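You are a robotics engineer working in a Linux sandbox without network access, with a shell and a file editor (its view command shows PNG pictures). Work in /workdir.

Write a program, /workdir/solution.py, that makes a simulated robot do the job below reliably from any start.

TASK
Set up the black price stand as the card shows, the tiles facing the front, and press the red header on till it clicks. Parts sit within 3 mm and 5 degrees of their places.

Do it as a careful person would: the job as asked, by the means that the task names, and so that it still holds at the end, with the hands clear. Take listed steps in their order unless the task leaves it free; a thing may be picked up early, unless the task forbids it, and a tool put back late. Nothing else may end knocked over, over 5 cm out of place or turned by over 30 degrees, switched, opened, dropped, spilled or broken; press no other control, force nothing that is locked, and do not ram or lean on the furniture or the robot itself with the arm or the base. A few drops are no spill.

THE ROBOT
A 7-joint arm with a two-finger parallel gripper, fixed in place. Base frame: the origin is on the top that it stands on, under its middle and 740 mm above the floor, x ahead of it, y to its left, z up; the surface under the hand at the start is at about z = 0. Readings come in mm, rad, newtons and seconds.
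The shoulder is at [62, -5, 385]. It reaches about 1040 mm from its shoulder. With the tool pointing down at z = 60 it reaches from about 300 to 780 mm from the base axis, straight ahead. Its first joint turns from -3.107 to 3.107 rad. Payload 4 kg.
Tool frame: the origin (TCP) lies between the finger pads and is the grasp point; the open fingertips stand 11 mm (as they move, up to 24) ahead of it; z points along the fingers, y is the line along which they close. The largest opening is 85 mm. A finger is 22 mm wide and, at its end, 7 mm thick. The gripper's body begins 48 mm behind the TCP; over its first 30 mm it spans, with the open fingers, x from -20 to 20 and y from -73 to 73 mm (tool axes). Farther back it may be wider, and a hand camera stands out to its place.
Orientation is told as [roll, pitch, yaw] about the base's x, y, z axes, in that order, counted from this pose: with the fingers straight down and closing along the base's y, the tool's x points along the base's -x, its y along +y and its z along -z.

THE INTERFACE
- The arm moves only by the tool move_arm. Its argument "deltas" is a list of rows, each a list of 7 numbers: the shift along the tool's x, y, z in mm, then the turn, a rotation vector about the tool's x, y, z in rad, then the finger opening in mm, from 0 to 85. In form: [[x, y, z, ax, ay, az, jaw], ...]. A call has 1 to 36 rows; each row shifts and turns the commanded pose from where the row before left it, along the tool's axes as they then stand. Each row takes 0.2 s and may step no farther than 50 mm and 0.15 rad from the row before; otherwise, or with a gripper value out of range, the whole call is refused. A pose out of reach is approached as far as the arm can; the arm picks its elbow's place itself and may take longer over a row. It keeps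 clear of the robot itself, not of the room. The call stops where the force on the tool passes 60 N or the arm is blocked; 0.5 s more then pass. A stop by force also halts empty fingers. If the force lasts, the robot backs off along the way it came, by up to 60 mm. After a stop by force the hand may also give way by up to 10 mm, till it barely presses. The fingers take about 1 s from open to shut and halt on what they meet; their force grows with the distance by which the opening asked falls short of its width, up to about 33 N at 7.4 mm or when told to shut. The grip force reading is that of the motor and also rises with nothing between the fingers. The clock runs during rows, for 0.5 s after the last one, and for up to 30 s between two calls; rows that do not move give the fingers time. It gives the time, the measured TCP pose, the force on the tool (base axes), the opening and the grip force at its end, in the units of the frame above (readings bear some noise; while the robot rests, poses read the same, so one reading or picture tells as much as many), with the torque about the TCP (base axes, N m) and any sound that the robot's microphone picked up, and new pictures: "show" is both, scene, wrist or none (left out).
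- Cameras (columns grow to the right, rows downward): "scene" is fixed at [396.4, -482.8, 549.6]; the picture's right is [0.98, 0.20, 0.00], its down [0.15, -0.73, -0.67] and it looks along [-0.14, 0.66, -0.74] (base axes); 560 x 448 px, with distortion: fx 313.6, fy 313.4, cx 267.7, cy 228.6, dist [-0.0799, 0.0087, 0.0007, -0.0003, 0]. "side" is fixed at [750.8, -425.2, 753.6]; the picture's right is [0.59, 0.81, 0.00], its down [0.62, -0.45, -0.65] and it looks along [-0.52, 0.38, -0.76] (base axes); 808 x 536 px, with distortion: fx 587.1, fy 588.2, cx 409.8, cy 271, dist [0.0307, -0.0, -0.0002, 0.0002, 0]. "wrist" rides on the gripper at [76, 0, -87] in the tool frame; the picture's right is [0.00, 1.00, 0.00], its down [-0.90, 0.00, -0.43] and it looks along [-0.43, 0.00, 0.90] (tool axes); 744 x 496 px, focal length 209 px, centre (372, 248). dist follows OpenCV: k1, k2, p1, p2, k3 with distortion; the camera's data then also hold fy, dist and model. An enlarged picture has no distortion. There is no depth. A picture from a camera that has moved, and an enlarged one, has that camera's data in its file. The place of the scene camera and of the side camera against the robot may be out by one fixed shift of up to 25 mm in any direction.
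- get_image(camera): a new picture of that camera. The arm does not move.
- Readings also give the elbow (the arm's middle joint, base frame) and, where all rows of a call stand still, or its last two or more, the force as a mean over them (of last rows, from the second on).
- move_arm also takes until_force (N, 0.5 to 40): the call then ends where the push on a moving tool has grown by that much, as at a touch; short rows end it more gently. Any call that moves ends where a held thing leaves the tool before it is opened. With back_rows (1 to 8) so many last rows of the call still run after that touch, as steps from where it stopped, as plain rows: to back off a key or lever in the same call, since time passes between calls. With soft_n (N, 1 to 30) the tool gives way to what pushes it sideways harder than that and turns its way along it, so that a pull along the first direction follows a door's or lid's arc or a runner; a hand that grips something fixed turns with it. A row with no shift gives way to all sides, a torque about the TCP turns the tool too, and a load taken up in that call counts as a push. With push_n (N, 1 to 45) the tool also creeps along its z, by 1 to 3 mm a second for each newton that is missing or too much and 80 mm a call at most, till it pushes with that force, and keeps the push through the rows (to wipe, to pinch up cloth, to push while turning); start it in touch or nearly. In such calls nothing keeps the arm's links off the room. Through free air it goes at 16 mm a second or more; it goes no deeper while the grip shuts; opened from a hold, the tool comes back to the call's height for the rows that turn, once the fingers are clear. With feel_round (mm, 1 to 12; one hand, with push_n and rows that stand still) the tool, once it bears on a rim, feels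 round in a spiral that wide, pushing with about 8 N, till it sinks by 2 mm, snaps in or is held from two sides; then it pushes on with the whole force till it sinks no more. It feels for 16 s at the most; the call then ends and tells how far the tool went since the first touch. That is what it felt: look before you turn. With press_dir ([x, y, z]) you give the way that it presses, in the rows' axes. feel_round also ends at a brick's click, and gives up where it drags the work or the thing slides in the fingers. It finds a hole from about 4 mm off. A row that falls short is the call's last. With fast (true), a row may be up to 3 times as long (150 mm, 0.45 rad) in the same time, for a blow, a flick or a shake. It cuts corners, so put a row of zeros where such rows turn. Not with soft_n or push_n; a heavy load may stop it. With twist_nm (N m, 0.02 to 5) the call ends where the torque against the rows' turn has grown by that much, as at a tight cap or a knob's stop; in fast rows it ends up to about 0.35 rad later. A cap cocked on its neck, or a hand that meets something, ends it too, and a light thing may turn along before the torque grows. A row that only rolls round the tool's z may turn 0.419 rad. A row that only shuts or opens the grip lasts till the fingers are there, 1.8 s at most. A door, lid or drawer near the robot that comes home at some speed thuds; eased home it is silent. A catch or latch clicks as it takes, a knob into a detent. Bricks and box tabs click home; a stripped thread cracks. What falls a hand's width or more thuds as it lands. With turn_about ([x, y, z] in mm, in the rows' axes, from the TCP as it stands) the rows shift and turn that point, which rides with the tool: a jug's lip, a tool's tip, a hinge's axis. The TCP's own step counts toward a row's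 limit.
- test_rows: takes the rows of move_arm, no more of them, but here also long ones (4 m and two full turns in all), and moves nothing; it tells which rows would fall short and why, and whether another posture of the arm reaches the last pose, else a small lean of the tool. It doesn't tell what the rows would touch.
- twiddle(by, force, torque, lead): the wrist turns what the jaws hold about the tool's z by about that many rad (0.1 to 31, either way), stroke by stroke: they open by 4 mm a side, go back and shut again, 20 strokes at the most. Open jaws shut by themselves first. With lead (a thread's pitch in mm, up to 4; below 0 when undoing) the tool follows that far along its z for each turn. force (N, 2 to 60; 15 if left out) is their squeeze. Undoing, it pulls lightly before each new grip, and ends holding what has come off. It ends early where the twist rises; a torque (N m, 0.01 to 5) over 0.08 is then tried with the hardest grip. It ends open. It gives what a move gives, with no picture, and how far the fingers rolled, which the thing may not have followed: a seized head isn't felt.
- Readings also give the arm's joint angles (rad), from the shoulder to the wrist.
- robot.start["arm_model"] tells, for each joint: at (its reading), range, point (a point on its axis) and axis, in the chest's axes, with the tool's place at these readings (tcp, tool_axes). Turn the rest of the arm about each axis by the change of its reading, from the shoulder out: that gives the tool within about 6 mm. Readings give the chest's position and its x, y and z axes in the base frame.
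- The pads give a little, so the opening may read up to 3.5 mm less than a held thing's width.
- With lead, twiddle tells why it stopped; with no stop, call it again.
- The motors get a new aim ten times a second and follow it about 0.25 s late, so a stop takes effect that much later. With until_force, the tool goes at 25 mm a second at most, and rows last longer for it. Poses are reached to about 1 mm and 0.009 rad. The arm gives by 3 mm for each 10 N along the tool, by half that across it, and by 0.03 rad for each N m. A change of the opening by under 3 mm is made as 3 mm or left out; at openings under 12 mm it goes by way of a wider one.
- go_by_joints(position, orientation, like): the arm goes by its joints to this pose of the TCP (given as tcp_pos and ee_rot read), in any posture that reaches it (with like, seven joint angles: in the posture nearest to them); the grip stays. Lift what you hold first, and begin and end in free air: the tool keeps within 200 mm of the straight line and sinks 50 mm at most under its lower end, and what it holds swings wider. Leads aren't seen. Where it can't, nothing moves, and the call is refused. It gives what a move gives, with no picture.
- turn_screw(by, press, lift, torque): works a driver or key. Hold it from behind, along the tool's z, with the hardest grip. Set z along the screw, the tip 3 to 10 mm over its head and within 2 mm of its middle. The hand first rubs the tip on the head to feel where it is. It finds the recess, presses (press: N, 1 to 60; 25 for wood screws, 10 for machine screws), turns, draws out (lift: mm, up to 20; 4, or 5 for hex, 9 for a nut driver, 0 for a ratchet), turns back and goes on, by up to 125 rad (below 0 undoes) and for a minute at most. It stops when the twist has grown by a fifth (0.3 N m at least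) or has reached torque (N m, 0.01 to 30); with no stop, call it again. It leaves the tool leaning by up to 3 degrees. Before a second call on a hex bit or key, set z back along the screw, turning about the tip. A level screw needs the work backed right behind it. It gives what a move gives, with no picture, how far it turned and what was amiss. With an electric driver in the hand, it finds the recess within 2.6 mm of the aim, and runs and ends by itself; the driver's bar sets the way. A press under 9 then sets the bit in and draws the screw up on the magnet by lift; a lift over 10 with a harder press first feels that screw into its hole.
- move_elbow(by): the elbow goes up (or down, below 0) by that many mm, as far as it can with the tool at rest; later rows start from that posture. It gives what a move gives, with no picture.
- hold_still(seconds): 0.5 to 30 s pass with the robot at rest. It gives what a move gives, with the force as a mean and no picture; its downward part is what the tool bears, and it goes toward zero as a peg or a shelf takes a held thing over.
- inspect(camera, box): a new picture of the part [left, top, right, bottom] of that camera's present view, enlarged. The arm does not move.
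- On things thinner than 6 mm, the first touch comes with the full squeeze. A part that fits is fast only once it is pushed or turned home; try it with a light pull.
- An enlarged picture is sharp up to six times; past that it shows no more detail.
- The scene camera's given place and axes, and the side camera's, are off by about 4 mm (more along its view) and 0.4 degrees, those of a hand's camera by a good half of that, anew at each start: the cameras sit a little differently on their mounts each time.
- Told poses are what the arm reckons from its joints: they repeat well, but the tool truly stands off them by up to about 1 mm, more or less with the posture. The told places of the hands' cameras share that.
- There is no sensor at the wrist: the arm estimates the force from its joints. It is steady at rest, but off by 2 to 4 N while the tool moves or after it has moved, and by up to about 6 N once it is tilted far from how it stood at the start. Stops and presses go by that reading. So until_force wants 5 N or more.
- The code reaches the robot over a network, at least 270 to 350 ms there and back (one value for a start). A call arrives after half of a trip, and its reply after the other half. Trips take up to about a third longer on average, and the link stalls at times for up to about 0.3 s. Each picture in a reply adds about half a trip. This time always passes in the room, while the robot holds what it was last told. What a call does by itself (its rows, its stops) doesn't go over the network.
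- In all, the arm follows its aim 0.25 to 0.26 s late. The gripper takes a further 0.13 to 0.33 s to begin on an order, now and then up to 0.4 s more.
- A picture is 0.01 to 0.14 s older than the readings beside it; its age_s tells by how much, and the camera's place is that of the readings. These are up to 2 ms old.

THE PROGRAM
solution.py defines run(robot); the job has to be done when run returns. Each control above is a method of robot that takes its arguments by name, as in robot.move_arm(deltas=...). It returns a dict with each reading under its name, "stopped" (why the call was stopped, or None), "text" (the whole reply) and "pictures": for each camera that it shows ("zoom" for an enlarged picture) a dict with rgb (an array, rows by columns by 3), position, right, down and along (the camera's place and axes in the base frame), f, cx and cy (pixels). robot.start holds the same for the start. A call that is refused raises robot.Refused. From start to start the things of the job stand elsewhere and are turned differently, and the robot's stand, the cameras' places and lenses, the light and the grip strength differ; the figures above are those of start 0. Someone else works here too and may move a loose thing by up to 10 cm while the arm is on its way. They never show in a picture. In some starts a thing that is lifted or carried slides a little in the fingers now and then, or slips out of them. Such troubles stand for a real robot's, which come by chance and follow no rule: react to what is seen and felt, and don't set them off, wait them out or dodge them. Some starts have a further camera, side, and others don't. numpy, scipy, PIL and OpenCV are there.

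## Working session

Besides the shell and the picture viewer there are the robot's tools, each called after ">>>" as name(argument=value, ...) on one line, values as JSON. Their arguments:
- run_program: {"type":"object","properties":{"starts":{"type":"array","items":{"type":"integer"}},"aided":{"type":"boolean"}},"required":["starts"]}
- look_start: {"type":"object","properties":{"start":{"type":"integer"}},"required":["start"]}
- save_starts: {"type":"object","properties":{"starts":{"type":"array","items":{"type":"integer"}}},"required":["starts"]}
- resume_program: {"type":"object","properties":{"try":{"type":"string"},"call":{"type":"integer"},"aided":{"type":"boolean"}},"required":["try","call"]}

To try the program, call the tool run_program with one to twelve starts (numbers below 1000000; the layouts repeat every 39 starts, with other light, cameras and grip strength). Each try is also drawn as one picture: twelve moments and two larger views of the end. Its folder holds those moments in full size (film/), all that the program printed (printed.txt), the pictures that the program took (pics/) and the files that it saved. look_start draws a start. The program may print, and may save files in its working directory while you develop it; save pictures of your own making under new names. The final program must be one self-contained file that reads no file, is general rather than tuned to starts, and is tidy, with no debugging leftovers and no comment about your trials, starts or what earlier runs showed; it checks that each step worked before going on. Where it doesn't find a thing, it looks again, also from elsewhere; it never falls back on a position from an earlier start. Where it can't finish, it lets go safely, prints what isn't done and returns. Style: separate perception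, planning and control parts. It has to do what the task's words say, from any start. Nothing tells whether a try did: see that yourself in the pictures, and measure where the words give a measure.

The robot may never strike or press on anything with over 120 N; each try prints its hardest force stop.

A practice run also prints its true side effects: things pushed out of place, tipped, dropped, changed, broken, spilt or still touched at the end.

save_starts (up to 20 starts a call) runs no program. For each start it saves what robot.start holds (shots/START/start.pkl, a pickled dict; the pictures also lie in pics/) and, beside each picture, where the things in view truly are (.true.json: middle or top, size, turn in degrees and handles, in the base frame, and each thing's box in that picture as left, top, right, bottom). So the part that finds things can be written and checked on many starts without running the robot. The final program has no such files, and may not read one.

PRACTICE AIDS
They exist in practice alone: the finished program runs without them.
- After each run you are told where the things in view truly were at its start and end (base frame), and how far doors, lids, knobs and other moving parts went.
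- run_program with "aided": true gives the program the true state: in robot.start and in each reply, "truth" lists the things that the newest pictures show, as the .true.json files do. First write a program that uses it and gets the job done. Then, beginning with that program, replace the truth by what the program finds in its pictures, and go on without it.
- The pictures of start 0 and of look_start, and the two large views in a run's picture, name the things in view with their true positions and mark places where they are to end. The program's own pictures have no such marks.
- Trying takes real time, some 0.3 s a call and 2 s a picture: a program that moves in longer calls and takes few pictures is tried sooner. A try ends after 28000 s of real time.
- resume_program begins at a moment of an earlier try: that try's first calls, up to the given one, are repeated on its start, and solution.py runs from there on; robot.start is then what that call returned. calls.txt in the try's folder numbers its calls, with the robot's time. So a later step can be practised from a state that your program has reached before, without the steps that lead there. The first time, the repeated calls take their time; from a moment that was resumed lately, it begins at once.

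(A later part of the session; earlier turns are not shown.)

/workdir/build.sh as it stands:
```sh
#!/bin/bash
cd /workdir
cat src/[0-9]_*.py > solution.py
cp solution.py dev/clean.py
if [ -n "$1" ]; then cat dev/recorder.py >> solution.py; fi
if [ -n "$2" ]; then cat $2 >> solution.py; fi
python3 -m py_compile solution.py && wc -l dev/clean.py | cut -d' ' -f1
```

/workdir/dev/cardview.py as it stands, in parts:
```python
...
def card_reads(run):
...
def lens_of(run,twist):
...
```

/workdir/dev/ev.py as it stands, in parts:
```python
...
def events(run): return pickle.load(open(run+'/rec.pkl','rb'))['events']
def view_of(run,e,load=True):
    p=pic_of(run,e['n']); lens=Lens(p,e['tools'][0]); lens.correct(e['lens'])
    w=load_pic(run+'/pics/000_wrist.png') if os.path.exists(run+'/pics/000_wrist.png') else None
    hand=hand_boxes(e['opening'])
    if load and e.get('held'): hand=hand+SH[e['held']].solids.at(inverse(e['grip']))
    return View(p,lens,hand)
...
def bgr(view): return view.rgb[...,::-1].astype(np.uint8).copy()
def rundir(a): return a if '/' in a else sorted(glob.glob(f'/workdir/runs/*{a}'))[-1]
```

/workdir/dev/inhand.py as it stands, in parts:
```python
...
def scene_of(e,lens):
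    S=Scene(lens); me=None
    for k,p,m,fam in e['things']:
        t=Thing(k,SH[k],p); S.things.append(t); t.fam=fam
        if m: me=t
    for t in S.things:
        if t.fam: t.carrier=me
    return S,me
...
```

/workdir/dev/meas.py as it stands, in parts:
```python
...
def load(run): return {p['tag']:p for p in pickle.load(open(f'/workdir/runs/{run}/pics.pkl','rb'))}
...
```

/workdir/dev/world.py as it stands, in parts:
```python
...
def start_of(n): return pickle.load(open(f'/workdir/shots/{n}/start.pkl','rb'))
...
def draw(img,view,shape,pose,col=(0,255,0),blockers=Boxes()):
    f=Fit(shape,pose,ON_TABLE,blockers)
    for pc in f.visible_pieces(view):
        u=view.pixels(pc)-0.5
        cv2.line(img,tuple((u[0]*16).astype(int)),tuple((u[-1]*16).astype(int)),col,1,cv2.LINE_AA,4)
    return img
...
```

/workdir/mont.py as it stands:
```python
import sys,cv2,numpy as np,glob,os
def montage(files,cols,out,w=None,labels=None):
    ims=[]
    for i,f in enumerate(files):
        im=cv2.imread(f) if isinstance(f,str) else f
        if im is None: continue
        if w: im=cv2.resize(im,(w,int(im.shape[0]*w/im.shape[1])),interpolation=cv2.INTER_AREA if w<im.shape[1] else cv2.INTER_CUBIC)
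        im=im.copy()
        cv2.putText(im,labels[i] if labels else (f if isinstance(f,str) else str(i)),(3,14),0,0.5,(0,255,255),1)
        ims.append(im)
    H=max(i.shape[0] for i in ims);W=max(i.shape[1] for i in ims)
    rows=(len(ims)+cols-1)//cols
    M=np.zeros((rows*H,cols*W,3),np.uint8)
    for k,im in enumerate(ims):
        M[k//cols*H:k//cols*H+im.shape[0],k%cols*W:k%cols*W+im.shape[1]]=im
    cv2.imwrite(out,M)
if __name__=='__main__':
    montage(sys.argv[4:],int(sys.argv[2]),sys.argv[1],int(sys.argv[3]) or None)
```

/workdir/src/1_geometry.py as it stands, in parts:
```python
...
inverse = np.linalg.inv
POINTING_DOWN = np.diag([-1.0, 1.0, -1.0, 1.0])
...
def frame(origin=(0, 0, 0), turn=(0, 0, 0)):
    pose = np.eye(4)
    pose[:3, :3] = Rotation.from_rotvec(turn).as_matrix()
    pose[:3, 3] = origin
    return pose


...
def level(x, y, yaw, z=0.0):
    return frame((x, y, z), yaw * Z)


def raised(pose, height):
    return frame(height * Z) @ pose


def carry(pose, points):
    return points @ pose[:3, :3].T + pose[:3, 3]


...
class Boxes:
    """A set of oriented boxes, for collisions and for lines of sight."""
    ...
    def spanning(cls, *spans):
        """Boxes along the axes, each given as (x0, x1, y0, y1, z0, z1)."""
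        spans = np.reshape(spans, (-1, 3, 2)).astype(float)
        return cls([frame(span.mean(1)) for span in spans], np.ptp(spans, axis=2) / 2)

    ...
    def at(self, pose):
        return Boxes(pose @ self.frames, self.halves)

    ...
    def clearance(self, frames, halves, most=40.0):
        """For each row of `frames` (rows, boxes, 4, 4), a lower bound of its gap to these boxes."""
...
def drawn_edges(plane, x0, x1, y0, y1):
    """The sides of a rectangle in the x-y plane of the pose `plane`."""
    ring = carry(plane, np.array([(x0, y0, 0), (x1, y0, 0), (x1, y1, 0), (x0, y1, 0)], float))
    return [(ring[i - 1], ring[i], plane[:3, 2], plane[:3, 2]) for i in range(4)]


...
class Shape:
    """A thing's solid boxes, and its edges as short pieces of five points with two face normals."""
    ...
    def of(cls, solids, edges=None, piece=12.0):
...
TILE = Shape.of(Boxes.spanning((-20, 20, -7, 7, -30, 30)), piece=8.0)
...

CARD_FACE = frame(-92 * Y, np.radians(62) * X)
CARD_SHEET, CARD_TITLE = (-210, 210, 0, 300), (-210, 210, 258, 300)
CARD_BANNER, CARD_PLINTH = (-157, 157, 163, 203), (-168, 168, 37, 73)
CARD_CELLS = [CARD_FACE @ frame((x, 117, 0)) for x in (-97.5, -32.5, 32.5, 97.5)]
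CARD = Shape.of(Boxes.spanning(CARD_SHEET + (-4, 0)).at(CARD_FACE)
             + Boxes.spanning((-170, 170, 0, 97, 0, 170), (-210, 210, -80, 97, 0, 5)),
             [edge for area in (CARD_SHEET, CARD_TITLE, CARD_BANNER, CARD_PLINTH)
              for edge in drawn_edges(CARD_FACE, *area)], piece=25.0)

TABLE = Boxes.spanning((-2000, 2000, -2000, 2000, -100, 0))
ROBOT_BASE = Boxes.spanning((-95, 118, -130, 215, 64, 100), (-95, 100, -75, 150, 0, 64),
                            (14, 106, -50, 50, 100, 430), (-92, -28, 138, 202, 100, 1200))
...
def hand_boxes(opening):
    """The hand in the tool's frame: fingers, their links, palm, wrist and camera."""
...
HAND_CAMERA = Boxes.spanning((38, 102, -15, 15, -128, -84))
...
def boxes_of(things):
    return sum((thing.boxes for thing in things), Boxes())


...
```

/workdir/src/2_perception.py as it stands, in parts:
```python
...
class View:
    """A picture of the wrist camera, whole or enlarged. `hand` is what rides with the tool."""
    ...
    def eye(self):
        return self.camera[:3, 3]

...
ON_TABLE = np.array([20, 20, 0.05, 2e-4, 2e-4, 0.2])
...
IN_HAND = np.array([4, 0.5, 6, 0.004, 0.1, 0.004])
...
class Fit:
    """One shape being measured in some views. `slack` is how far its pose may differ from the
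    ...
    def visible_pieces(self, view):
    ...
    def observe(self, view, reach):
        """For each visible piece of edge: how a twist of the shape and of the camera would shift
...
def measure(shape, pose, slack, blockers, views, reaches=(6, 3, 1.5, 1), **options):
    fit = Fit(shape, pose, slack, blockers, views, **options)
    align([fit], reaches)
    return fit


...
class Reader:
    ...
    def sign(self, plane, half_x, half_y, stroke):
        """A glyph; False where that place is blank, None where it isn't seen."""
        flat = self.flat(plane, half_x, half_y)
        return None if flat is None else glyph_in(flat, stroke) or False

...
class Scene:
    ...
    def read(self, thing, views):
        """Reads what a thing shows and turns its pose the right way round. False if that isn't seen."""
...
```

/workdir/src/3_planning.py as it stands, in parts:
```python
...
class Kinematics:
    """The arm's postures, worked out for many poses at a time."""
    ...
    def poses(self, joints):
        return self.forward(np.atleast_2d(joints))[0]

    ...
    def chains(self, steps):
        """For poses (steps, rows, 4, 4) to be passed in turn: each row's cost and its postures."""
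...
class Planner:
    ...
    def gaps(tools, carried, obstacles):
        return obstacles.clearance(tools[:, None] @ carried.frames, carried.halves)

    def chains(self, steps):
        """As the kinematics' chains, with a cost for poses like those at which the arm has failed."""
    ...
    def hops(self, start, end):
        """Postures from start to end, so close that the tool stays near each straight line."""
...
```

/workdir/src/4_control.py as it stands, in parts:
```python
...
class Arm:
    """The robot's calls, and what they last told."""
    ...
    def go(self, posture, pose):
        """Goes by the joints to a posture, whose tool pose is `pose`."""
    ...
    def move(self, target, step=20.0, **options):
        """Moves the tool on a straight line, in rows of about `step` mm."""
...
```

```bash
cd /workdir && cat dev/cardview.py dev/world.py dev/inhand.py; cat dev/t_plan.py | head -80
```

```text
from ev import *
from mont import montage
import re
def card_reads(run):
    lens_t=None
    for l in open(run+'/trace.txt'):
        m=re.search(r'lens \[(.*?)\] \[(.*?)\]',l)
        if m: lens_t=np.r_[np.array(m[1].split(),float),np.radians(np.array(m[2].split(),float))]
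        m=re.match(r'\[ *(\d+)\] read card (\w+) \((\S+) (\S+) \S+ y(\S+)',l)
        if m:
            st=load_pic(run+'/pics/000_wrist.png'); p=pic_of(run,int(m[1]))
            yield int(m[1]),m[2],level(float(m[3]),float(m[4]),np.radians(float(m[5]))),p,lens_t
def lens_of(run,twist):
    n=int(run.split('start')[-1])
    ev=events(run)
    if ev:
        p=pic_of(run,ev[0]['n']); lens=Lens(p,ev[0]['tools'][0])
    else:
        from world import start_of,tool_of
        st=start_of(n); lens=Lens(st['pictures']['wrist'],tool_of(st))
    lens.correct(twist); return lens
if __name__=='__main__':
    ims=[];L=[]
    for a in sys.argv[1:]:
        run=rundir(a)
        for n,ok,pose,p,tw in card_reads(run):
            v=View(p,lens_of(run,tw),hand_boxes(85))
            im=draw(bgr(v),v,CARD,pose)
            for c in CARD_CELLS:
                u=v.pixels(carry(pose@c,np.array([(-28,-38,0),(28,-38,0),(28,38,0),(-28,38,0)],float)))
                cv2.polylines(im,[u.astype(np.int32)],True,(255,0,0),1)
            ims.append(im);L.append(f'{a} {n} {ok}')
    montage(ims,3,'/workdir/tmp/m.png',620,L)
import sys,json,glob,pickle,time
sys.path.insert(0,'/workdir')
import numpy as np
from clean import *
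def truth_list(n):
    out=[]
    for f in sorted(glob.glob(f'/workdir/shots/{n}/pics/*.true.json')):
        out+=json.load(open(f))['things']
    return out
def tpose(t,z=None): return level(*t['centre'][:2],np.radians(t['yaw']),t['centre'][2] if z is None else z)
def true_world(L):
    d={t['name']:t for t in L}
    W={}
    W['stand']=Thing('stand',STAND,tpose(d['price stand'],0))
    h=d['sale header']; W['header']=Thing('header',HEADER,tpose(h)@(frame(turn=np.pi/2*X) if h['tilt']>45 else np.eye(4)))
    if 'price card' in d: W['card']=Thing('card',CARD,tpose(d['price card'],0))
    else:
        k=[k for k in d if 'card' in k]
        if k: W['card']=Thing('card',CARD,tpose(d[k[0]],0))
    W['A']=Thing('A',HOLDER,tpose(d['currency tile'],0)@frame((-36,-40,0)))
    W['B']=Thing('B',HOLDER,tpose(d['number six tile'],0)@frame((36,40,0)))
    for hn,names in (('A',['2a','3','9a','AED']),('B',['6','9b','4','2b'])):
        for nme,p in zip(names,POCKETS): W[nme]=Thing(nme,TILE,W[hn].pose@p,W[hn])
    return W
def start_of(n): return pickle.load(open(f'/workdir/shots/{n}/start.pkl','rb'))
def tool_of(r):
    p=frame(r['tcp_pos']); p[:3,:3]=Rotation.from_euler('xyz',r['ee_rot']).as_matrix(); return p@POINTING_DOWN
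LAYOUTS=[n for n in range(39) if n!=29]
def load_pic(f):
    p={k:(np.array(v) if isinstance(v,list) else v) for k,v in json.load(open(f[:-4]+'.json')).items()}
    p['rgb']=cv2.imread(f)[...,::-1].copy(); return p
def draw(img,view,shape,pose,col=(0,255,0),blockers=Boxes()):
    f=Fit(shape,pose,ON_TABLE,blockers)
    for pc in f.visible_pieces(view):
        u=view.pixels(pc)-0.5
        cv2.line(img,tuple((u[0]*16).astype(int)),tuple((u[-1]*16).astype(int)),col,1,cv2.LINE_AA,4)
    return img
def bgr(view): return view.rgb[...,::-1].astype(np.uint8).copy()
def yaw_of(p): return np.degrees(np.arctan2(p[1,0],p[0,0]))
def err(a,b,sym=180):
    return np.r_[(a-b)[:2,3],(yaw_of(a)-yaw_of(b)+sym/2)%sym-sym/2]
np.set_printoptions(precision=2,suppress=True,linewidth=170)
def recs(ns=None):
    out=[]
    for f in sorted(glob.glob('/workdir/runs/01[012]_start*/rec.pkl'),key=lambda f:int(f.split('start')[1].split('/')[0])):
        n=int(f.split('start')[1].split('/')[0])
        if ns and n not in ns: continue
        r=pickle.load(open(f,'rb')); st=r['start']
        lens=Lens(st['pictures']['wrist'],tool_of(st))
        V={}
        for p in r['pics']: V.setdefault(p['tag'],[]).append(View(p,lens,p['opening']))
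        W=true_world(r['truth']+truth_list(n))
        if 'card' not in W: W['card']=Thing('card',CARD,r['card']@frame(-4.5*Y))
        yield n,lens,V,W,st
def args(): return [int(a) for a in sys.argv[1:] if a.isdigit()]
def calibrated(ns=None):
    for n,lens,V,W,st in recs(ns):
        shape={'stand':STAND,'A':FULL_HOLDER,'B':FULL_HOLDER,'header':HEADER}
        def blockers(k): return sum((shape[j].solids.at(W[j].pose) for j in shape if j!=k),ROBOT_BASE+W['card'].boxes)
        fits={k:Fit(shape[k],W[k].pose,ON_TABLE,blockers(k)) for k in shape}
        close=[v for k in V if k not in('over','card-1') for v in V[k]]
        align(list(fits.values()),close,(8,5,3,1.5,1),lens)
        for k,f in fits.items():
            for t in W.values():
                if t.carrier is W[k]: t.pose=f.pose@inverse(W[k].pose)@t.pose
            W[k].pose=f.pose
        yield n,lens,V,W,st
from ev import *
from mont import montage
def scene_of(e,lens):
    S=Scene(lens); me=None
    for k,p,m,fam in e['things']:
        t=Thing(k,SH[k],p); S.things.append(t); t.fam=fam
        if m: me=t
    for t in S.things:
        if t.fam: t.carrier=me
    return S,me
if __name__=='__main__':
    run=rundir(sys.argv[1]); ns=[int(a) for a in sys.argv[2:]]
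    ims=[];L=[]
    for e in events(run):
        if e['n'] in ns and e['n'] not in L:
            v=view_of(run,e); S,me=scene_of(e,v.lens)
            if e['kind']=='in_hand':
                t=Thing('t',SH[e['shape']],e['pose'])
                ims.append(draw(bgr(v),v,t.shape,S.in_hand(t,v),blockers=S.blockers(t),margin=0.5))
            else:
                im=bgr(v)
                for t in S.family(me): draw(im,v,t.shape,t.pose,blockers=boxes_of(o for o in S.things if o is not t))
                ims.append(im)
            L.append(e['n'])
    montage(ims,3,'/workdir/tmp/m.png',600,[str(n) for n in L])
from world import *
def lean(T): return np.degrees(np.arccos(min(1,-T[2,2])))
for n in [int(a) for a in sys.argv[1:]] or LAYOUTS:
    W=true_world(truth_list(n)); st=start_of(n)
    if 'card' not in W:
        s,h=W['stand'].place,W['header'].place
        yaw=np.arctan2(*W['header'].pose[1::-1,0]); y=np.array([-np.sin(yaw),np.cos(yaw),0])
        if y@(h-s)<0: yaw+=np.pi;y=-y
        W['card']=Thing('card',CARD,level(*(h+160*y)[:2],yaw))
    t=time.time()
    lens=Lens(st['pictures']['wrist'],tool_of(st)); P=Planner(st,lens)
    out=f'{n:2d} init {time.time()-t:.1f} '
    q=np.array(st['joint angles'])
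    order=sorted(zip(['AED','2a','6','2b'],SLOTS),key=lambda e:np.linalg.norm((W[e[0]].place-SHOULDER)[:2]))
    t=time.time();hops=0
    for name,seat in order+[('header',HEADER_SEAT)]:
        th=W[name]; goals=[W['stand'].pose@seat]
        if name=='header': goals.append(goals[0]@HALF_TURN)
        others=[o for o in W.values() if o is not th]
        out+=f'| {name} '
        for k in range(4):
            try:
                m=P.next_move(th,goals,others)
                r=P.route(q,m.before_pick,hand_boxes(m.width+16)+HAND_CAMERA,P.obstacles(W.values()))
                st_=P.stations(th.shape,th.pose,m.grip[None]); q=P.kinematics.solve(st_[2],m.before_pick[None])[0][0]
                r2=P.route(q,m.before_place,hand_boxes(m.width)+HAND_CAMERA+th.shape.solids.at(inverse(m.grip)),P.obstacles(others))
            except Trouble as e:
                out+=f'TROUBLE {e}';pickle.dump((W,q,locals().get('m')),open(f'../tmp/fail{n}.pkl','wb'));break
            st_=P.stations(th.shape,m.goal,m.grip[None]); q=P.kinematics.solve(st_[0],m.before_place[None])[0][0]
            out+=f'{m.cost:.1f}w{m.width:.0f}l{lean(th.pose@m.grip):.0f}/{lean(m.goal@m.grip):.0f}h{len(r)}{len(r2)} '
            th.pose=m.goal
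            if any(m.goal is g for g in goals):break
    print(out,f'{time.time()-t:.1f}s',flush=True)
```

```bash
cd /workdir && python3 - <<'E'
import re
p='src/1_geometry.py'; s=open(p).read()
a=s.index('CARD_FACE = frame'); b=s.index('TABLE = Boxes')
s=s[:a]+'''CARD_FACE = frame(-92 * Y, np.radians(62) * X)
CARD_SHEET, CARD_TITLE = (-213, 213, 0, 305), (-213, 213, 262, 305)
CARD_BANNER, CARD_PLINTH = (-159.5, 159.5, 163, 205.5), (-171, 171, 37, 75.5)
CARD_POSTS = [(-159.5, -138, 75.5, 163), (138, 159.5, 75.5, 163)]
CARD_CELLS = [CARD_FACE @ frame((x, 117.6, 0)) for x in (-99.7, -33.2, 33.2, 99.7)]
CARD = Shape.of(Boxes.spanning(CARD_SHEET + (-4, 0)).at(CARD_FACE)
                + Boxes.spanning((-170, 170, 0, 97, 0, 170), (-213, 213, -80, 97, 0, 5)),
                [edge for area in (CARD_SHEET, CARD_TITLE, CARD_BANNER, CARD_PLINTH, *CARD_POSTS)
                 for edge in drawn_edges(CARD_FACE, *area)], piece=20.0)

'''+s[b:]
open(p,'w').write(s)
E
./build.sh; cat > dev/cardview2.py <<'E'
from cardview import *
ims=[];L=[]
for a in sys.argv[1:]:
    run=rundir(a)
    for n,ok,pose,p,tw in list(card_reads(run))[:1]:
        v=View(p,lens_of(run,tw),hand_boxes(85))
        f=measure(CARD,pose,ON_TABLE,Boxes(),[v],(25,10,5,3))
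        print(a,f.match,f.twist)
        im=draw(bgr(v),v,CARD,f.pose)
        ims.append(im);L.append(f'{a} {n} {ok}')
montage(ims,3,'/workdir/tmp/m.png',620,L)
E
cd dev && python3 cardview2.py 014_start4 014_start5 014_start6 014_start0 014_start3 014_start7
```

```text
1505
014_start4 0.8672566371681416 [ 1.67  1.98  0.02  0.    0.   -0.  ]
014_start5 0.8333333333333334 [-16.77  13.64  -0.01  -0.     0.    -0.  ]
014_start6 0.8672566371681416 [ 1.7   1.72  0.01  0.    0.   -0.  ]
014_start0 0.8303571428571429 [-2.14 -0.04 -0.01  0.    0.    0.  ]
014_start3 0.8761061946902655 [-2.4   0.53 -0.    0.   -0.   -0.  ]
014_start7 0.8125 [-1.36  1.56 -0.01  0.   -0.   -0.  ]
```

View /workdir/tmp/m.png

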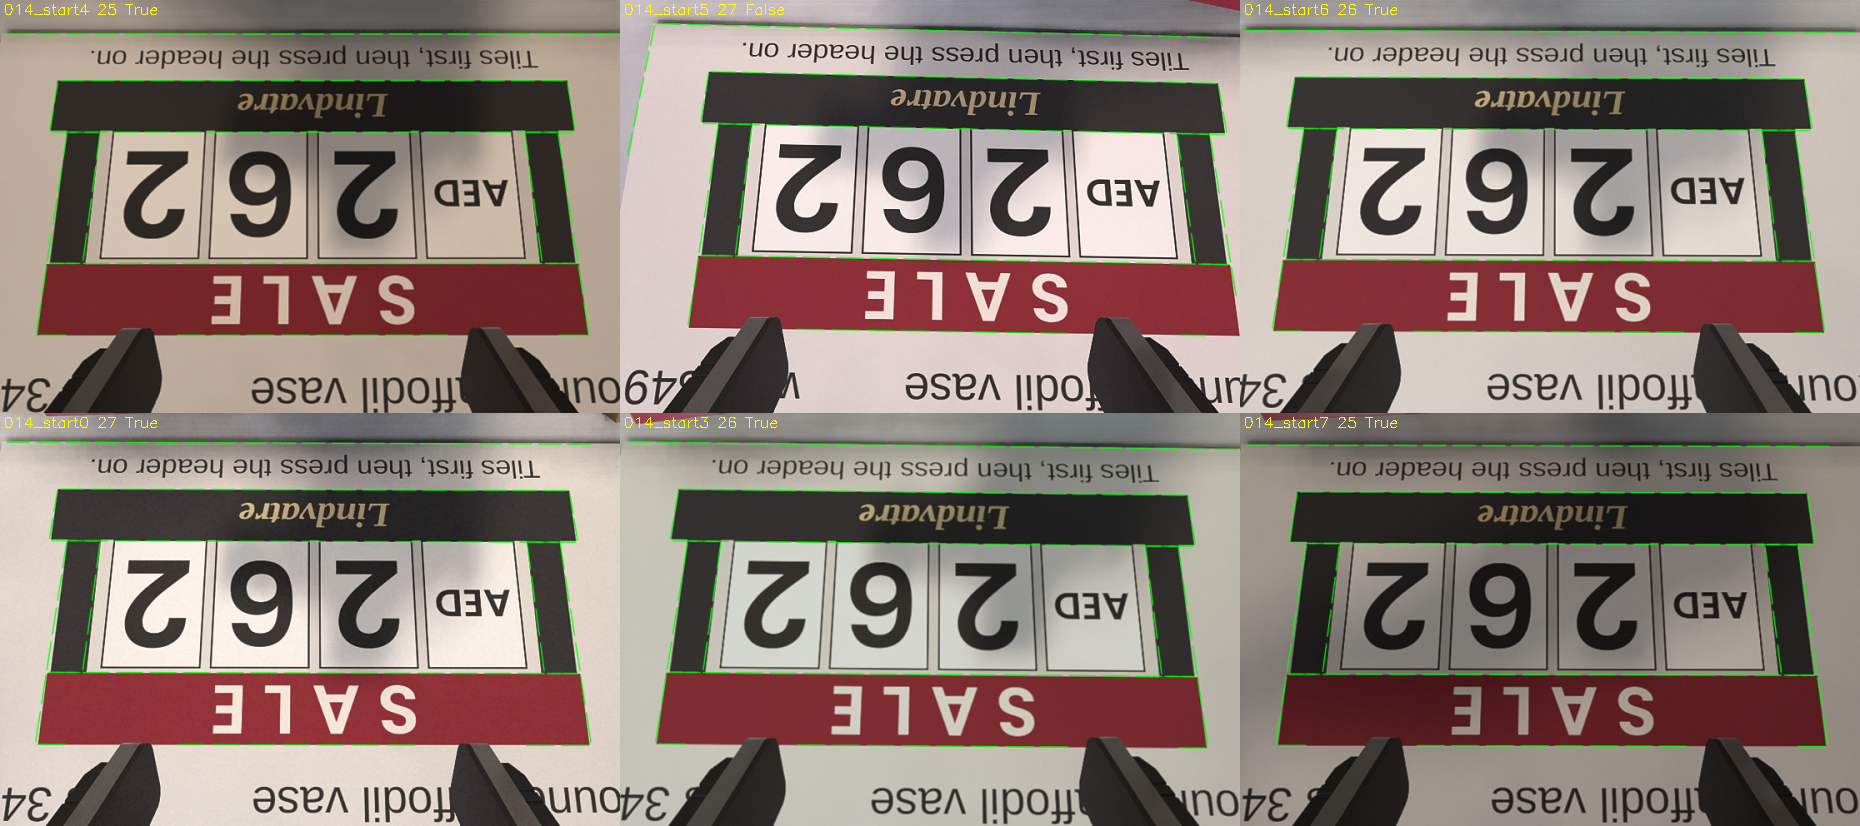

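```bash
cd /workdir && sed -i 's/CARD_POSTS = .*/CARD_POSTS = [(-157.5, -138.5, 75.5, 163), (138.5, 157.5, 75.5, 163)]/' src/1_geometry.py; grep -h "refus" runs/014_start*/printed.txt | sort | uniq -c | cut -c1-330; grep -n -i "refus" runs/014_start{5,9}/calls.txt | cut -c1-300 | head; head -c 600 runs/014_start5/calls.txt; python3 -c "
import cv2;print(cv2.__version__, hasattr(cv2,'createLineSegmentDetector'))
import pickle,numpy as np
np.set_printoptions(precision=2,suppress=True)
s=pickle.load(open('shots/5/start.pkl','rb'))
for k,v in s['arm_model'].items(): print(k,np.array(v) if not isinstance(v,str) else v)
"
```

```text
      1 Stopped, as go_by_joints was refused: it found no way there; nothing moved. Not done: tile 1 in its slot, tile 2 in its slot, tile 3 in its slot, tile 4 in its slot, header pressed on.
      7 Trying again: go_by_joints was refused: it found no way there; nothing moved.
1 2.0 s move_arm
2 4.8 s go_by_joints
3 5.2 s get_image
4 12.5 s go_by_joints
5 12.8 s get_image
6 20.1 s go_by_joints
7 20.4 s get_image
8 31.1 s go_by_joints
9 31.5 s inspect
10 38.0 s go_by_joints
11 38.3 s inspect
12 46.1 s go_by_joints
13 46.4 s inspect
14 55.3 s go_by_joints
15 55.6 s inspect
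16 59.7 s go_by_joints
17 68.6 s go_by_joints
18 69.9 s go_by_joints
19 70.2 s inspect
20 76.5 s go_by_joints
21 76.9 s inspect
22 89.9 s go_by_joints
23 90.2 s inspect
24 99.4 s go_by_joints
25 99.7 s inspect
26 108.2 s go_by_joints
27 108.5 s inspect
28 111.9 s go_by_joints
29 112.2 s inspect
30 14.12.0 True
at [ 0.17  0.52 -0.54  1.46  0.28  1.23  2.4 ]
range [[-3.05  3.05]
 [-2.2   2.2 ]
 [-3.05  3.05]
 [ 0.03  2.53]
 [-3.05  3.05]
 [-2.04  2.04]
 [-3.05  3.05]]
point [[  60.     0.  -128.3]
 [  60.9   -5.3    0. ]
 [ 165.7    6.2  182.2]
 [ 265.8   28.9  366. ]
 [ 406.6  167.2  298.7]
 [ 480.   235.1  263.7]
 [ 479.8  235.3   96.2]]
axis [[ 0.    0.    1.  ]
 [-0.17  0.99  0.  ]
 [-0.49 -0.08 -0.87]
 [-0.59  0.77  0.26]
 [-0.69 -0.64  0.33]
 [-0.68  0.73  0.  ]
 [ 0.    0.    1.  ]]
slides [False False False False False False False]
tcp [479.8 235.3 -45.8]
tool_axes [[-1.  0.  0.]
 [ 0.  1.  0.]
 [-0.  0. -1.]]
```

```bash
cd /workdir && cat > dev/x_pole.py <<'E'

def run(robot):
    arm = Arm(robot); P = Planner(robot.start, arm.lens); K = P.kinematics
    rng = np.random.default_rng(int(robot.start["tcp_pos"][0]) % 1000)
    arm.move(raised(arm.pose, 400 - arm.pose[2, 3]), 30)
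    out = []
    while len(out) < 220:
        az = rng.uniform(0.3, 2.3) if rng.random() < 0.55 else rng.uniform(-2.3, 1.5)
        r = rng.uniform(170, 330) if rng.random() < 0.5 else rng.uniform(250, 600)
        z = rng.uniform(200, 420) if az > 0.5 else rng.uniform(330, 420)
        pose = level(60 + r * np.cos(az), r * np.sin(az), rng.uniform(-np.pi, np.pi), z) @ frame(turn=np.r_[rng.normal(0, 0.2, 2), 0]) @ POINTING_DOWN
        if P.gaps(pose[None], hand_boxes(85) + HAND_CAMERA, ROBOT_BASE)[0] < 10: continue
        c, q = K.chains(pose[None, None])
        if not np.isfinite(c[0]): continue
        for hop in P.hops(arm.joints, q[0, 0]):
            q0 = arm.joints.copy(); msg = ""
            try: arm.go(hop, K.poses(hop)[0])
            except Trouble as t: msg = str(t)
            out.append((q0, hop, arm.joints.copy(), msg))
            if msg: break
    _pickle.dump(out, open("pole.pkl", "wb"))
    print(sum(bool(o[3]) for o in out), {o[3] for o in out})
E
./build.sh dev dev/x_pole.py
```

```text
1505
```

>>> run_program(starts=[0])

```text
start 0: the program ran to its end; ended at 1189 s after 221 calls; force stops 0; side effects: none; picture: runs/015_start0/film.png
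truly, at the start (base frame, mm): price stand middle [275.0, -142.0, 42.0], turned -163.0 degrees; currency tile middle [516.0, -305.0, 39.0], turned -164.0 degrees; number two tile middle [563.0, -209.0, 39.0], turned -164.0 degrees; number six tile middle [33.0, -176.0, 39.0], turned -158.0 degrees; number two tile middle [-4.0, -277.0, 39.0], turned -158.0 degrees; sale header middle [257.0, -313.0, 18.0], turned -178.0 degrees; number nine tile middle [494.0, -228.0, 39.0], turned -164.0 degrees; number three tile middle [585.0, -286.0, 39.0], turned -164.0 degrees; tile holder middle [539.0, -257.0, 9.0], turned -164.0 degrees
truly, at the end (base frame, mm): price stand middle [275.0, -142.0, 42.0], turned -163.0 degrees; currency tile middle [516.0, -305.0, 39.0], turned -164.0 degrees; number two tile middle [563.0, -209.0, 39.0], turned -164.0 degrees; number six tile middle [33.0, -176.0, 39.0], turned -158.0 degrees; number two tile middle [-4.0, -277.0, 39.0], turned -158.0 degrees; sale header middle [257.0, -313.0, 18.0], turned -178.0 degrees
20 {'', 'go_by_joints was refused: it found no way there; nothing moved'}
```

```bash
cd /workdir/dev && cat > t_pole.py <<'E'
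from world import *
K=Kinematics(start_of(0))
def pts(joints):
    turns = (joints - K.zero)[..., None] * K.axes
    turns = Rotation.from_rotvec(turns.reshape(-1, 3)).as_matrix().reshape(-1, 7, 3, 3)
    links = np.tile(np.eye(4), (len(joints), 7, 1, 1))
    links[..., :3, :3], links[..., :3, 3:] = turns, K.points - turns @ K.points
    links = np.stack(list(itertools.accumulate(links.swapaxes(0, 1), np.matmul)), axis=1)
    return (links[..., :3, :3] @ K.points + links[..., :3, 3:])[..., 0]
def feat(q):
    P=pts(q); T=K.poses(q)
    line=np.concatenate([np.linspace(P[:,i],P[:,i+1],8) for i in range(1,6)]).swapaxes(0,1)
    d=np.linalg.norm(line[...,:2]-(-60,170),axis=-1)
    hand=hand_boxes(85)+HAND_CAMERA
    g=ROBOT_BASE.clearance(T[:,None]@hand.frames,hand.halves,300.)
    return d.min(1),g,d.argmin(1)
out=pickle.load(open('../runs/015_start0/pole.pkl','rb'))
rows=[]
for q0,q1,q2,msg in out:
    d,g,k=feat(np.linspace(q0,q1,20))
    rows.append((bool(msg),d[-1],d.min(),g[-1],g.min(),k[-1],np.abs(q2-q1).max(),q1))
for r in sorted(rows,key=lambda r:r[2]):
    if r[0] or r[2]<150 or r[4]<45 or r[6]>0.1: print('REF' if r[0] else '   ','pole end %.0f min %.0f | hand end %.0f min %.0f | seg %d dq %.2f'%r[1:7],r[7])
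E
python3 t_pole.py
```

```text
REF pole end 7 min 7 | hand end 31 min 31 | seg 21 dq 4.08 [ 2.16  0.18 -0.    1.9   0.57  1.02 -2.45]
REF pole end 19 min 19 | hand end 10 min 10 | seg 22 dq 1.10 [ 2.09  0.11 -0.    1.88  0.06  1.18  1.83]
REF pole end 29 min 29 | hand end 26 min 26 | seg 22 dq 1.01 [ 2.04  0.09 -0.    1.86  0.04  0.83 -0.78]
REF pole end 32 min 32 | hand end 219 min 212 | seg 15 dq 1.02 [ 2.06  0.51 -0.    1.24  0.28  1.37 -1.6 ]
REF pole end 40 min 40 | hand end 87 min 76 | seg 17 dq 1.18 [ 2.02  0.46  0.    1.97  0.18  0.71 -1.4 ]
REF pole end 68 min 68 | hand end 21 min 21 | seg 23 dq 1.42 [ 1.85 -0.01  0.    1.96 -0.1   1.06  0.74]
REF pole end 73 min 73 | hand end 22 min 21 | seg 15 dq 1.46 [-1.1  -0.33 -0.    2.39 -0.1   0.97  2.63]
REF pole end 79 min 79 | hand end 225 min 196 | seg 14 dq 2.06 [1.83 0.55 0.   1.37 0.1  1.05 0.62]
    pole end 172 min 82 | hand end 147 min 62 | seg 15 dq 0.02 [-0.3  -0.13 -0.    2.18 -0.07  0.9   1.81]
    pole end 135 min 82 | hand end 61 min 61 | seg 12 dq 0.01 [-1.71 -0.43  0.    2.32 -0.47  1.16  0.38]
    pole end 85 min 85 | hand end 236 min 94 | seg 10 dq 0.04 [ 1.82  0.83 -0.    0.72 -0.41  1.9  -1.59]
REF pole end 88 min 88 | hand end 38 min 38 | seg 17 dq 2.28 [ 1.78  0.37  0.    1.62 -0.14  1.59  1.36]
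    pole end 135 min 88 | hand end 244 min 236 | seg 13 dq 0.00 [ 1.53  0.49  0.    1.19  0.05  1.49 -2.09]
    pole end 89 min 89 | hand end 276 min 257 | seg 11 dq 0.02 [ 1.79  0.71  0.    1.11  0.18  1.38 -1.74]
REF pole end 90 min 90 | hand end 11 min 11 | seg 20 dq 1.03 [ 1.75  0.27  0.    2.07 -0.12  1.07  0.34]
    pole end 213 min 91 | hand end 145 min 145 | seg 0 dq 0.00 [ 0.09  0.23 -0.7   1.67  0.3   1.6   2.97]
REF pole end 124 min 102 | hand end 71 min 71 | seg 15 dq 1.76 [-1.61 -0.33 -0.    2.29  0.16  1.02 -2.08]
REF pole end 110 min 110 | hand end 39 min 39 | seg 17 dq 1.58 [ 1.66  0.43 -0.    2.1  -0.06  0.7   2.46]
REF pole end 112 min 112 | hand end 111 min 111 | seg 18 dq 0.82 [ 1.64  0.35 -0.    1.92 -0.3   0.57  0.66]
    pole end 119 min 119 | hand end 190 min 118 | seg 9 dq 0.05 [ 1.64  0.82 -0.7   0.82  0.33  1.95  2.72]
REF pole end 120 min 120 | hand end 97 min 61 | seg 19 dq 2.49 [ 1.59  0.19 -0.    1.65  0.04  1.48 -0.19]
    pole end 208 min 121 | hand end 63 min 63 | seg 17 dq 0.04 [ 0.39 -0.16  0.    2.08 -0.41  1.34 -2.9 ]
    pole end 213 min 125 | hand end 280 min 248 | seg 0 dq 0.01 [ 0.64  0.35  0.71  1.73 -0.34  1.06 -2.72]
    pole end 182 min 127 | hand end 127 min 30 | seg 15 dq 0.05 [-0.08 -0.13 -0.01  2.05  0.22  1.23 -0.77]
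    pole end 128 min 128 | hand end 30 min 30 | seg 29 dq 0.04 [ 1.52 -0.24  0.    2.16  0.3   1.36  1.23]
    pole end 128 min 128 | hand end 250 min 17 | seg 12 dq 0.03 [ 1.58  0.57  0.7   1.59 -0.48  1.09 -2.65]
REF pole end 128 min 128 | hand end 40 min 40 | seg 19 dq 3.73 [1.54 0.26 0.   2.2  0.22 0.82 2.7 ]
    pole end 213 min 135 | hand end 300 min 244 | seg 0 dq 0.05 [ 0.55  0.38  0.    1.37 -0.    1.41 -1.67]
REF pole end 135 min 135 | hand end 195 min 168 | seg 15 dq 1.32 [ 1.56  0.3   0.7   2.16 -0.1   0.39 -2.74]
REF pole end 138 min 138 | hand end 94 min 94 | seg 15 dq 1.38 [-0.71 -0.18 -0.36  2.23  0.23  0.95 -1.28]
    pole end 212 min 138 | hand end 188 min 71 | seg 0 dq 0.03 [-0.04  0.13 -0.02  1.78  0.1   1.32 -2.42]
    pole end 139 min 139 | hand end 71 min 71 | seg 25 dq 0.03 [ 1.45 -0.11  0.    2.07  0.11  1.32 -2.42]
REF pole end 140 min 140 | hand end 96 min 96 | seg 15 dq 2.73 [-0.43 -0.22 -0.    2.25 -0.23  0.84  2.82]
    pole end 141 min 141 | hand end 62 min 62 | seg 20 dq 0.07 [ 1.45  0.12 -0.    1.88 -0.2   1.36 -0.36]
    pole end 213 min 143 | hand end 120 min 62 | seg 17 dq 0.02 [ 0.56 -0.04 -0.04  2.11 -0.03  1.02  0.6 ]
    pole end 148 min 148 | hand end 55 min 55 | seg 19 dq 0.05 [ 1.41  0.28  0.    2.39 -0.31  0.37  0.93]
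    pole end 212 min 148 | hand end 257 min 166 | seg 0 dq 0.04 [-0.11  0.19  0.38  1.78 -0.05  1.08 -1.3 ]
    pole end 149 min 149 | hand end 71 min 71 | seg 22 dq 0.16 [ 1.39  0.02 -0.    2.28  0.3   0.99 -1.73]
    pole end 192 min 149 | hand end 154 min 131 | seg 15 dq 0.02 [-1.54 -0.04  0.    1.97 -0.04  1.16 -2.05]
    pole end 213 min 149 | hand end 145 min 71 | seg 0 dq 0.02 [ 0.69  0.26 -0.    2.24 -0.38  0.66 -0.99]
    pole end 208 min 151 | hand end 112 min 55 | seg 15 dq 0.22 [ 0.14 -0.03 -0.02  2.39 -0.18  0.67  1.76]
    pole end 151 min 151 | hand end 17 min 17 | seg 17 dq 0.08 [ 1.41  0.31 -0.    1.87 -0.41  1.44  2.03]
REF pole end 206 min 151 | hand end 11 min 6 | seg 0 dq 4.99 [ 2.53 -0.73  0.69  2.37  0.61  1.62  1.93]
    pole end 168 min 152 | hand end 86 min 44 | seg 15 dq 0.06 [-0.91 -0.1   0.04  2.05  0.05  1.22  1.03]
    pole end 153 min 153 | hand end 54 min 37 | seg 20 dq 0.13 [ 1.37  0.08  0.    1.82 -0.21  1.54 -0.02]
    pole end 189 min 157 | hand end 43 min 43 | seg 7 dq 0.11 [-2.26 -0.22 -0.    2.08  0.02  1.35  1.24]
REF pole end 158 min 158 | hand end 130 min 120 | seg 15 dq 0.97 [-0.27 -0.2   0.    2.33  0.14  0.69  1.58]
    pole end 213 min 168 | hand end 216 min 26 | seg 0 dq 0.01 [ 0.32  0.22 -0.13  1.97 -0.36  1.02  0.81]
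    pole end 168 min 168 | hand end 26 min 26 | seg 39 dq 0.41 [ 1.22  0.   -0.    2.41 -0.3   0.72  1.97]
    pole end 213 min 168 | hand end 142 min 107 | seg 15 dq 0.35 [ 0.43 -0.01  0.    1.96 -0.13  1.32  0.02]
    pole end 197 min 169 | hand end 125 min 112 | seg 7 dq 0.50 [-2.08 -0.   -0.    2.28 -0.7   0.8  -2.22]
    pole end 213 min 169 | hand end 79 min 59 | seg 17 dq 0.16 [ 0.62 -0.03  0.    2.48 -0.31  0.61 -1.12]
    pole end 196 min 173 | hand end 161 min 111 | seg 15 dq 0.31 [-1.65 -0.03  0.    1.94  0.14  1.11 -2.78]
    pole end 213 min 173 | hand end 136 min 74 | seg 15 dq 0.16 [ 0.22 -0.   -0.    2.12 -0.07  1.1  -0.27]
    pole end 192 min 192 | hand end 115 min 115 | seg 20 dq 0.21 [ 1.03 -0.04 -0.    1.95 -0.09  1.23  1.67]
    pole end 193 min 193 | hand end 160 min 160 | seg 19 dq 0.18 [ 1.04  0.04  0.    1.93 -0.07  1.11  0.39]
    pole end 194 min 194 | hand end 144 min 144 | seg 7 dq 0.14 [-2.03 -0.04  0.    1.99 -0.16  1.06 -2.67]
    pole end 194 min 194 | hand end 77 min 77 | seg 19 dq 0.18 [ 1.02  0.02 -0.    2.12 -0.04  1.15 -0.98]
    pole end 199 min 199 | hand end 187 min 182 | seg 7 dq 0.23 [-2.37  0.06  0.    1.91 -0.13  1.17 -0.42]
    pole end 201 min 201 | hand end 186 min 186 | seg 7 dq 0.15 [-1.99  0.02  0.    2.12 -0.27  0.78 -0.21]
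    pole end 201 min 201 | hand end 133 min 133 | seg 7 dq 0.20 [-1.86  0.02  0.    2.   -0.11  1.34  0.2 ]
    pole end 209 min 202 | hand end 123 min 123 | seg 0 dq 0.38 [-0.89  0.    0.    1.97 -0.    1.24 -1.74]
    pole end 205 min 205 | hand end 116 min 116 | seg 0 dq 0.13 [-1.7   0.12  0.    2.04 -0.27  1.41 -0.13]
    pole end 205 min 205 | hand end 85 min 85 | seg 15 dq 0.22 [-0.11 -0.03 -0.    2.05  0.2   1.35 -1.04]
    pole end 205 min 205 | hand end 186 min 165 | seg 18 dq 0.49 [ 0.91 -0.02  0.03  1.97 -0.11  1.06 -0.11]
    pole end 210 min 205 | hand end 147 min 124 | seg 0 dq 0.13 [-0.53  0.    0.01  2.   -0.01  1.2  -0.11]
    pole end 205 min 205 | hand end 229 min 178 | seg 0 dq 0.28 [-1.51  0.03  0.    1.91  0.12  1.02  1.57]
    pole end 206 min 206 | hand end 142 min 101 | seg 0 dq 0.11 [-1.37  0.12  0.    1.97  0.16  1.28  1.48]
    pole end 208 min 208 | hand end 100 min 100 | seg 0 dq 0.24 [-1.06  0.02  0.    2.11 -0.04  1.09  2.24]
```

```bash
cd /workdir/dev && ../build.sh && python3 inhand.py 014_start7 29 30 34 37 40 57 60 96 >/dev/null; cat > t_edge.py <<'E'
from inhand import *
acc={}
for run in sorted(glob.glob('/workdir/runs/014_start*')):
    last=None
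    for e in events(run):
        if e['kind']=='in_hand' and e['shape']=='tile' and last=='tile':
            v=view_of(run,e); S,_=scene_of(e,v.lens)
            f=Fit(TILE,e['pose'],IN_HAND,ROBOT_BASE+boxes_of(S.things),[v],hand_margin=.5)
            pc=f.visible_pieces(v); o=f.observe(v,1.5)
            g=inverse(v.tool)@e['pose']
            if abs(g[2,2])<0.99: last=None; continue
            loc=carry(inverse(e['pose']),pc[:,2]); s=np.sign((inverse(e['pose'])@v.camera)[0,3])
            loc[:,:2]*=s
            out={}
            for l,by,fd,st in zip(loc,o[0],o[2],o[3]):
                key=tuple(int(round(c)) if abs(abs(c)-h)<.01 else 0 for c,h in zip(l,(20,7,30)))
                outward=e['pose'][:3,:3]@(np.sign(key)*(s,s,1)*(1,1,1))
                if key[1]: outward=e['pose'][:3,1]*np.sign(key[1])*s
                else: outward=Z
                out.setdefault(key,[]).append(fd*np.sign(by[:3]@outward))
            print(run[-8:],e['n'],{k:round(float(np.median(x)),2) for k,x in sorted(out.items())})
        last=e['shape'] if e['kind']=='confirm' else None
E
python3 t_edge.py
```

```text
1505
4_start0 57 {(-20, 0, 30): -0.33, (0, -7, 30): -0.32, (0, 7, 30): 0.31, (20, -7, 0): -0.1, (20, 0, -30): 0.59, (20, 0, 30): -0.26, (20, 7, 0): 0.12}
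4_start0 97 {(-20, 0, 30): -0.3, (0, -7, 30): 0.17, (0, 7, 30): -0.22, (20, -7, 0): 0.08, (20, 0, -30): 0.69, (20, 0, 30): 0.59, (20, 7, 0): -0.1}
_start10 46 {(-20, 0, 30): -0.23, (0, -7, 30): -0.12, (0, 7, 30): -0.17, (20, -7, 0): 0.12, (20, 0, -30): 1.09, (20, 0, 30): 0.14, (20, 7, 0): -0.18}
_start10 67 {(-20, 0, 30): -0.3, (0, -7, 30): -0.53, (0, 7, 30): 0.56, (20, -7, 0): -0.34, (20, 0, -30): 0.57, (20, 0, 30): 0.84, (20, 7, 0): 0.35}
_start10 87 {(-20, 0, 30): -0.03, (0, -7, 30): 0.07, (0, 7, 30): -0.05, (20, -7, 0): -0.11, (20, 0, -30): 1.12, (20, 0, 30): 0.15, (20, 7, 0): -0.04}
_start10 108 {(-20, 0, 30): -0.81, (0, -7, 30): -0.25, (0, 7, 30): -0.2, (20, -7, 0): -0.07, (20, 0, -30): 0.76, (20, 0, 30): 0.73, (20, 7, 0): -0.01}
_start11 60 {(-20, 0, 30): 0.08, (0, -7, 30): 0.08, (0, 7, 30): -0.03, (20, -7, 0): 0.01, (20, 0, -30): 1.25, (20, 0, 30): 0.29, (20, 7, 0): -0.12}
_start11 100 {(-20, 0, 30): -0.54, (0, -7, 30): -0.01, (0, 7, 30): -0.75, (20, -7, 0): 0.75, (20, 0, -30): 0.52, (20, 0, 30): -0.13, (20, 7, 0): -0.72}
_start12 56 {(-20, 0, 30): -0.12, (0, -7, 30): -0.46, (0, 7, 30): 0.43, (20, -7, 0): -0.47, (20, 0, -30): 0.96, (20, 0, 30): 0.72, (20, 7, 0): 0.41}
4_start3 78 {(-20, 0, 30): -0.32, (0, -7, 30): 0.32, (0, 7, 30): -0.32, (20, -7, 0): 0.34, (20, 0, -30): 0.53, (20, 0, 30): 0.91, (20, 7, 0): -0.25}
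4_start3 99 {(-20, 0, 30): -0.4, (0, -7, 30): -0.27, (0, 7, 30): 0.18, (20, -7, 0): -0.28, (20, 0, -30): 0.71, (20, 0, 30): 1.0, (20, 7, 0): 0.28}
4_start7 34 {(-20, 0, 30): -0.5, (0, -7, 30): -0.16, (0, 7, 30): 0.15, (20, -7, 0): -0.14, (20, 0, -30): 0.34, (20, 0, 30): 0.73, (20, 7, 0): 0.21}
4_start7 54 {(-20, 0, 30): -0.35, (0, -7, 30): -0.35, (0, 7, 30): 0.24, (20, -7, 0): -0.32, (20, 0, -30): 0.85, (20, 0, 30): 1.06, (20, 7, 0): 0.24}
4_start8 34 {(-20, 0, 30): -0.08, (0, -7, 30): 0.38, (0, 7, 30): -0.37, (20, -7, 0): 0.18, (20, 0, -30): 0.65, (20, 0, 30): 0.49, (20, 7, 0): -0.23}
4_start8 55 {(-20, 0, 30): -0.42, (0, -7, 30): 0.63, (0, 7, 30): -0.25, (20, -7, 0): 0.56, (20, 0, -30): 0.63, (20, 0, 30): 0.29, (20, 7, 0): -0.58}
4_start8 75 {(-20, 0, 30): 0.2, (0, -7, 30): 0.52, (0, 7, 30): -0.48, (20, -7, 0): 0.33, (20, 0, -30): 0.86, (20, 0, 30): 0.18, (20, 7, 0): -0.34}
4_start9 34 {(-20, 0, 30): 0.07, (0, -7, 30): -0.46, (0, 7, 30): -0.07, (20, -7, 0): 0.7, (20, 0, -30): -0.85, (20, 0, 30): -1.3, (20, 7, 0): -0.83}
4_start9 55 {(-20, 0, 30): -0.33, (0, -7, 30): -0.32, (0, 7, 30): 0.29, (20, -7, 0): -0.32, (20, 0, -30): 0.65, (20, 0, 30): 0.96, (20, 7, 0): 0.34}
```

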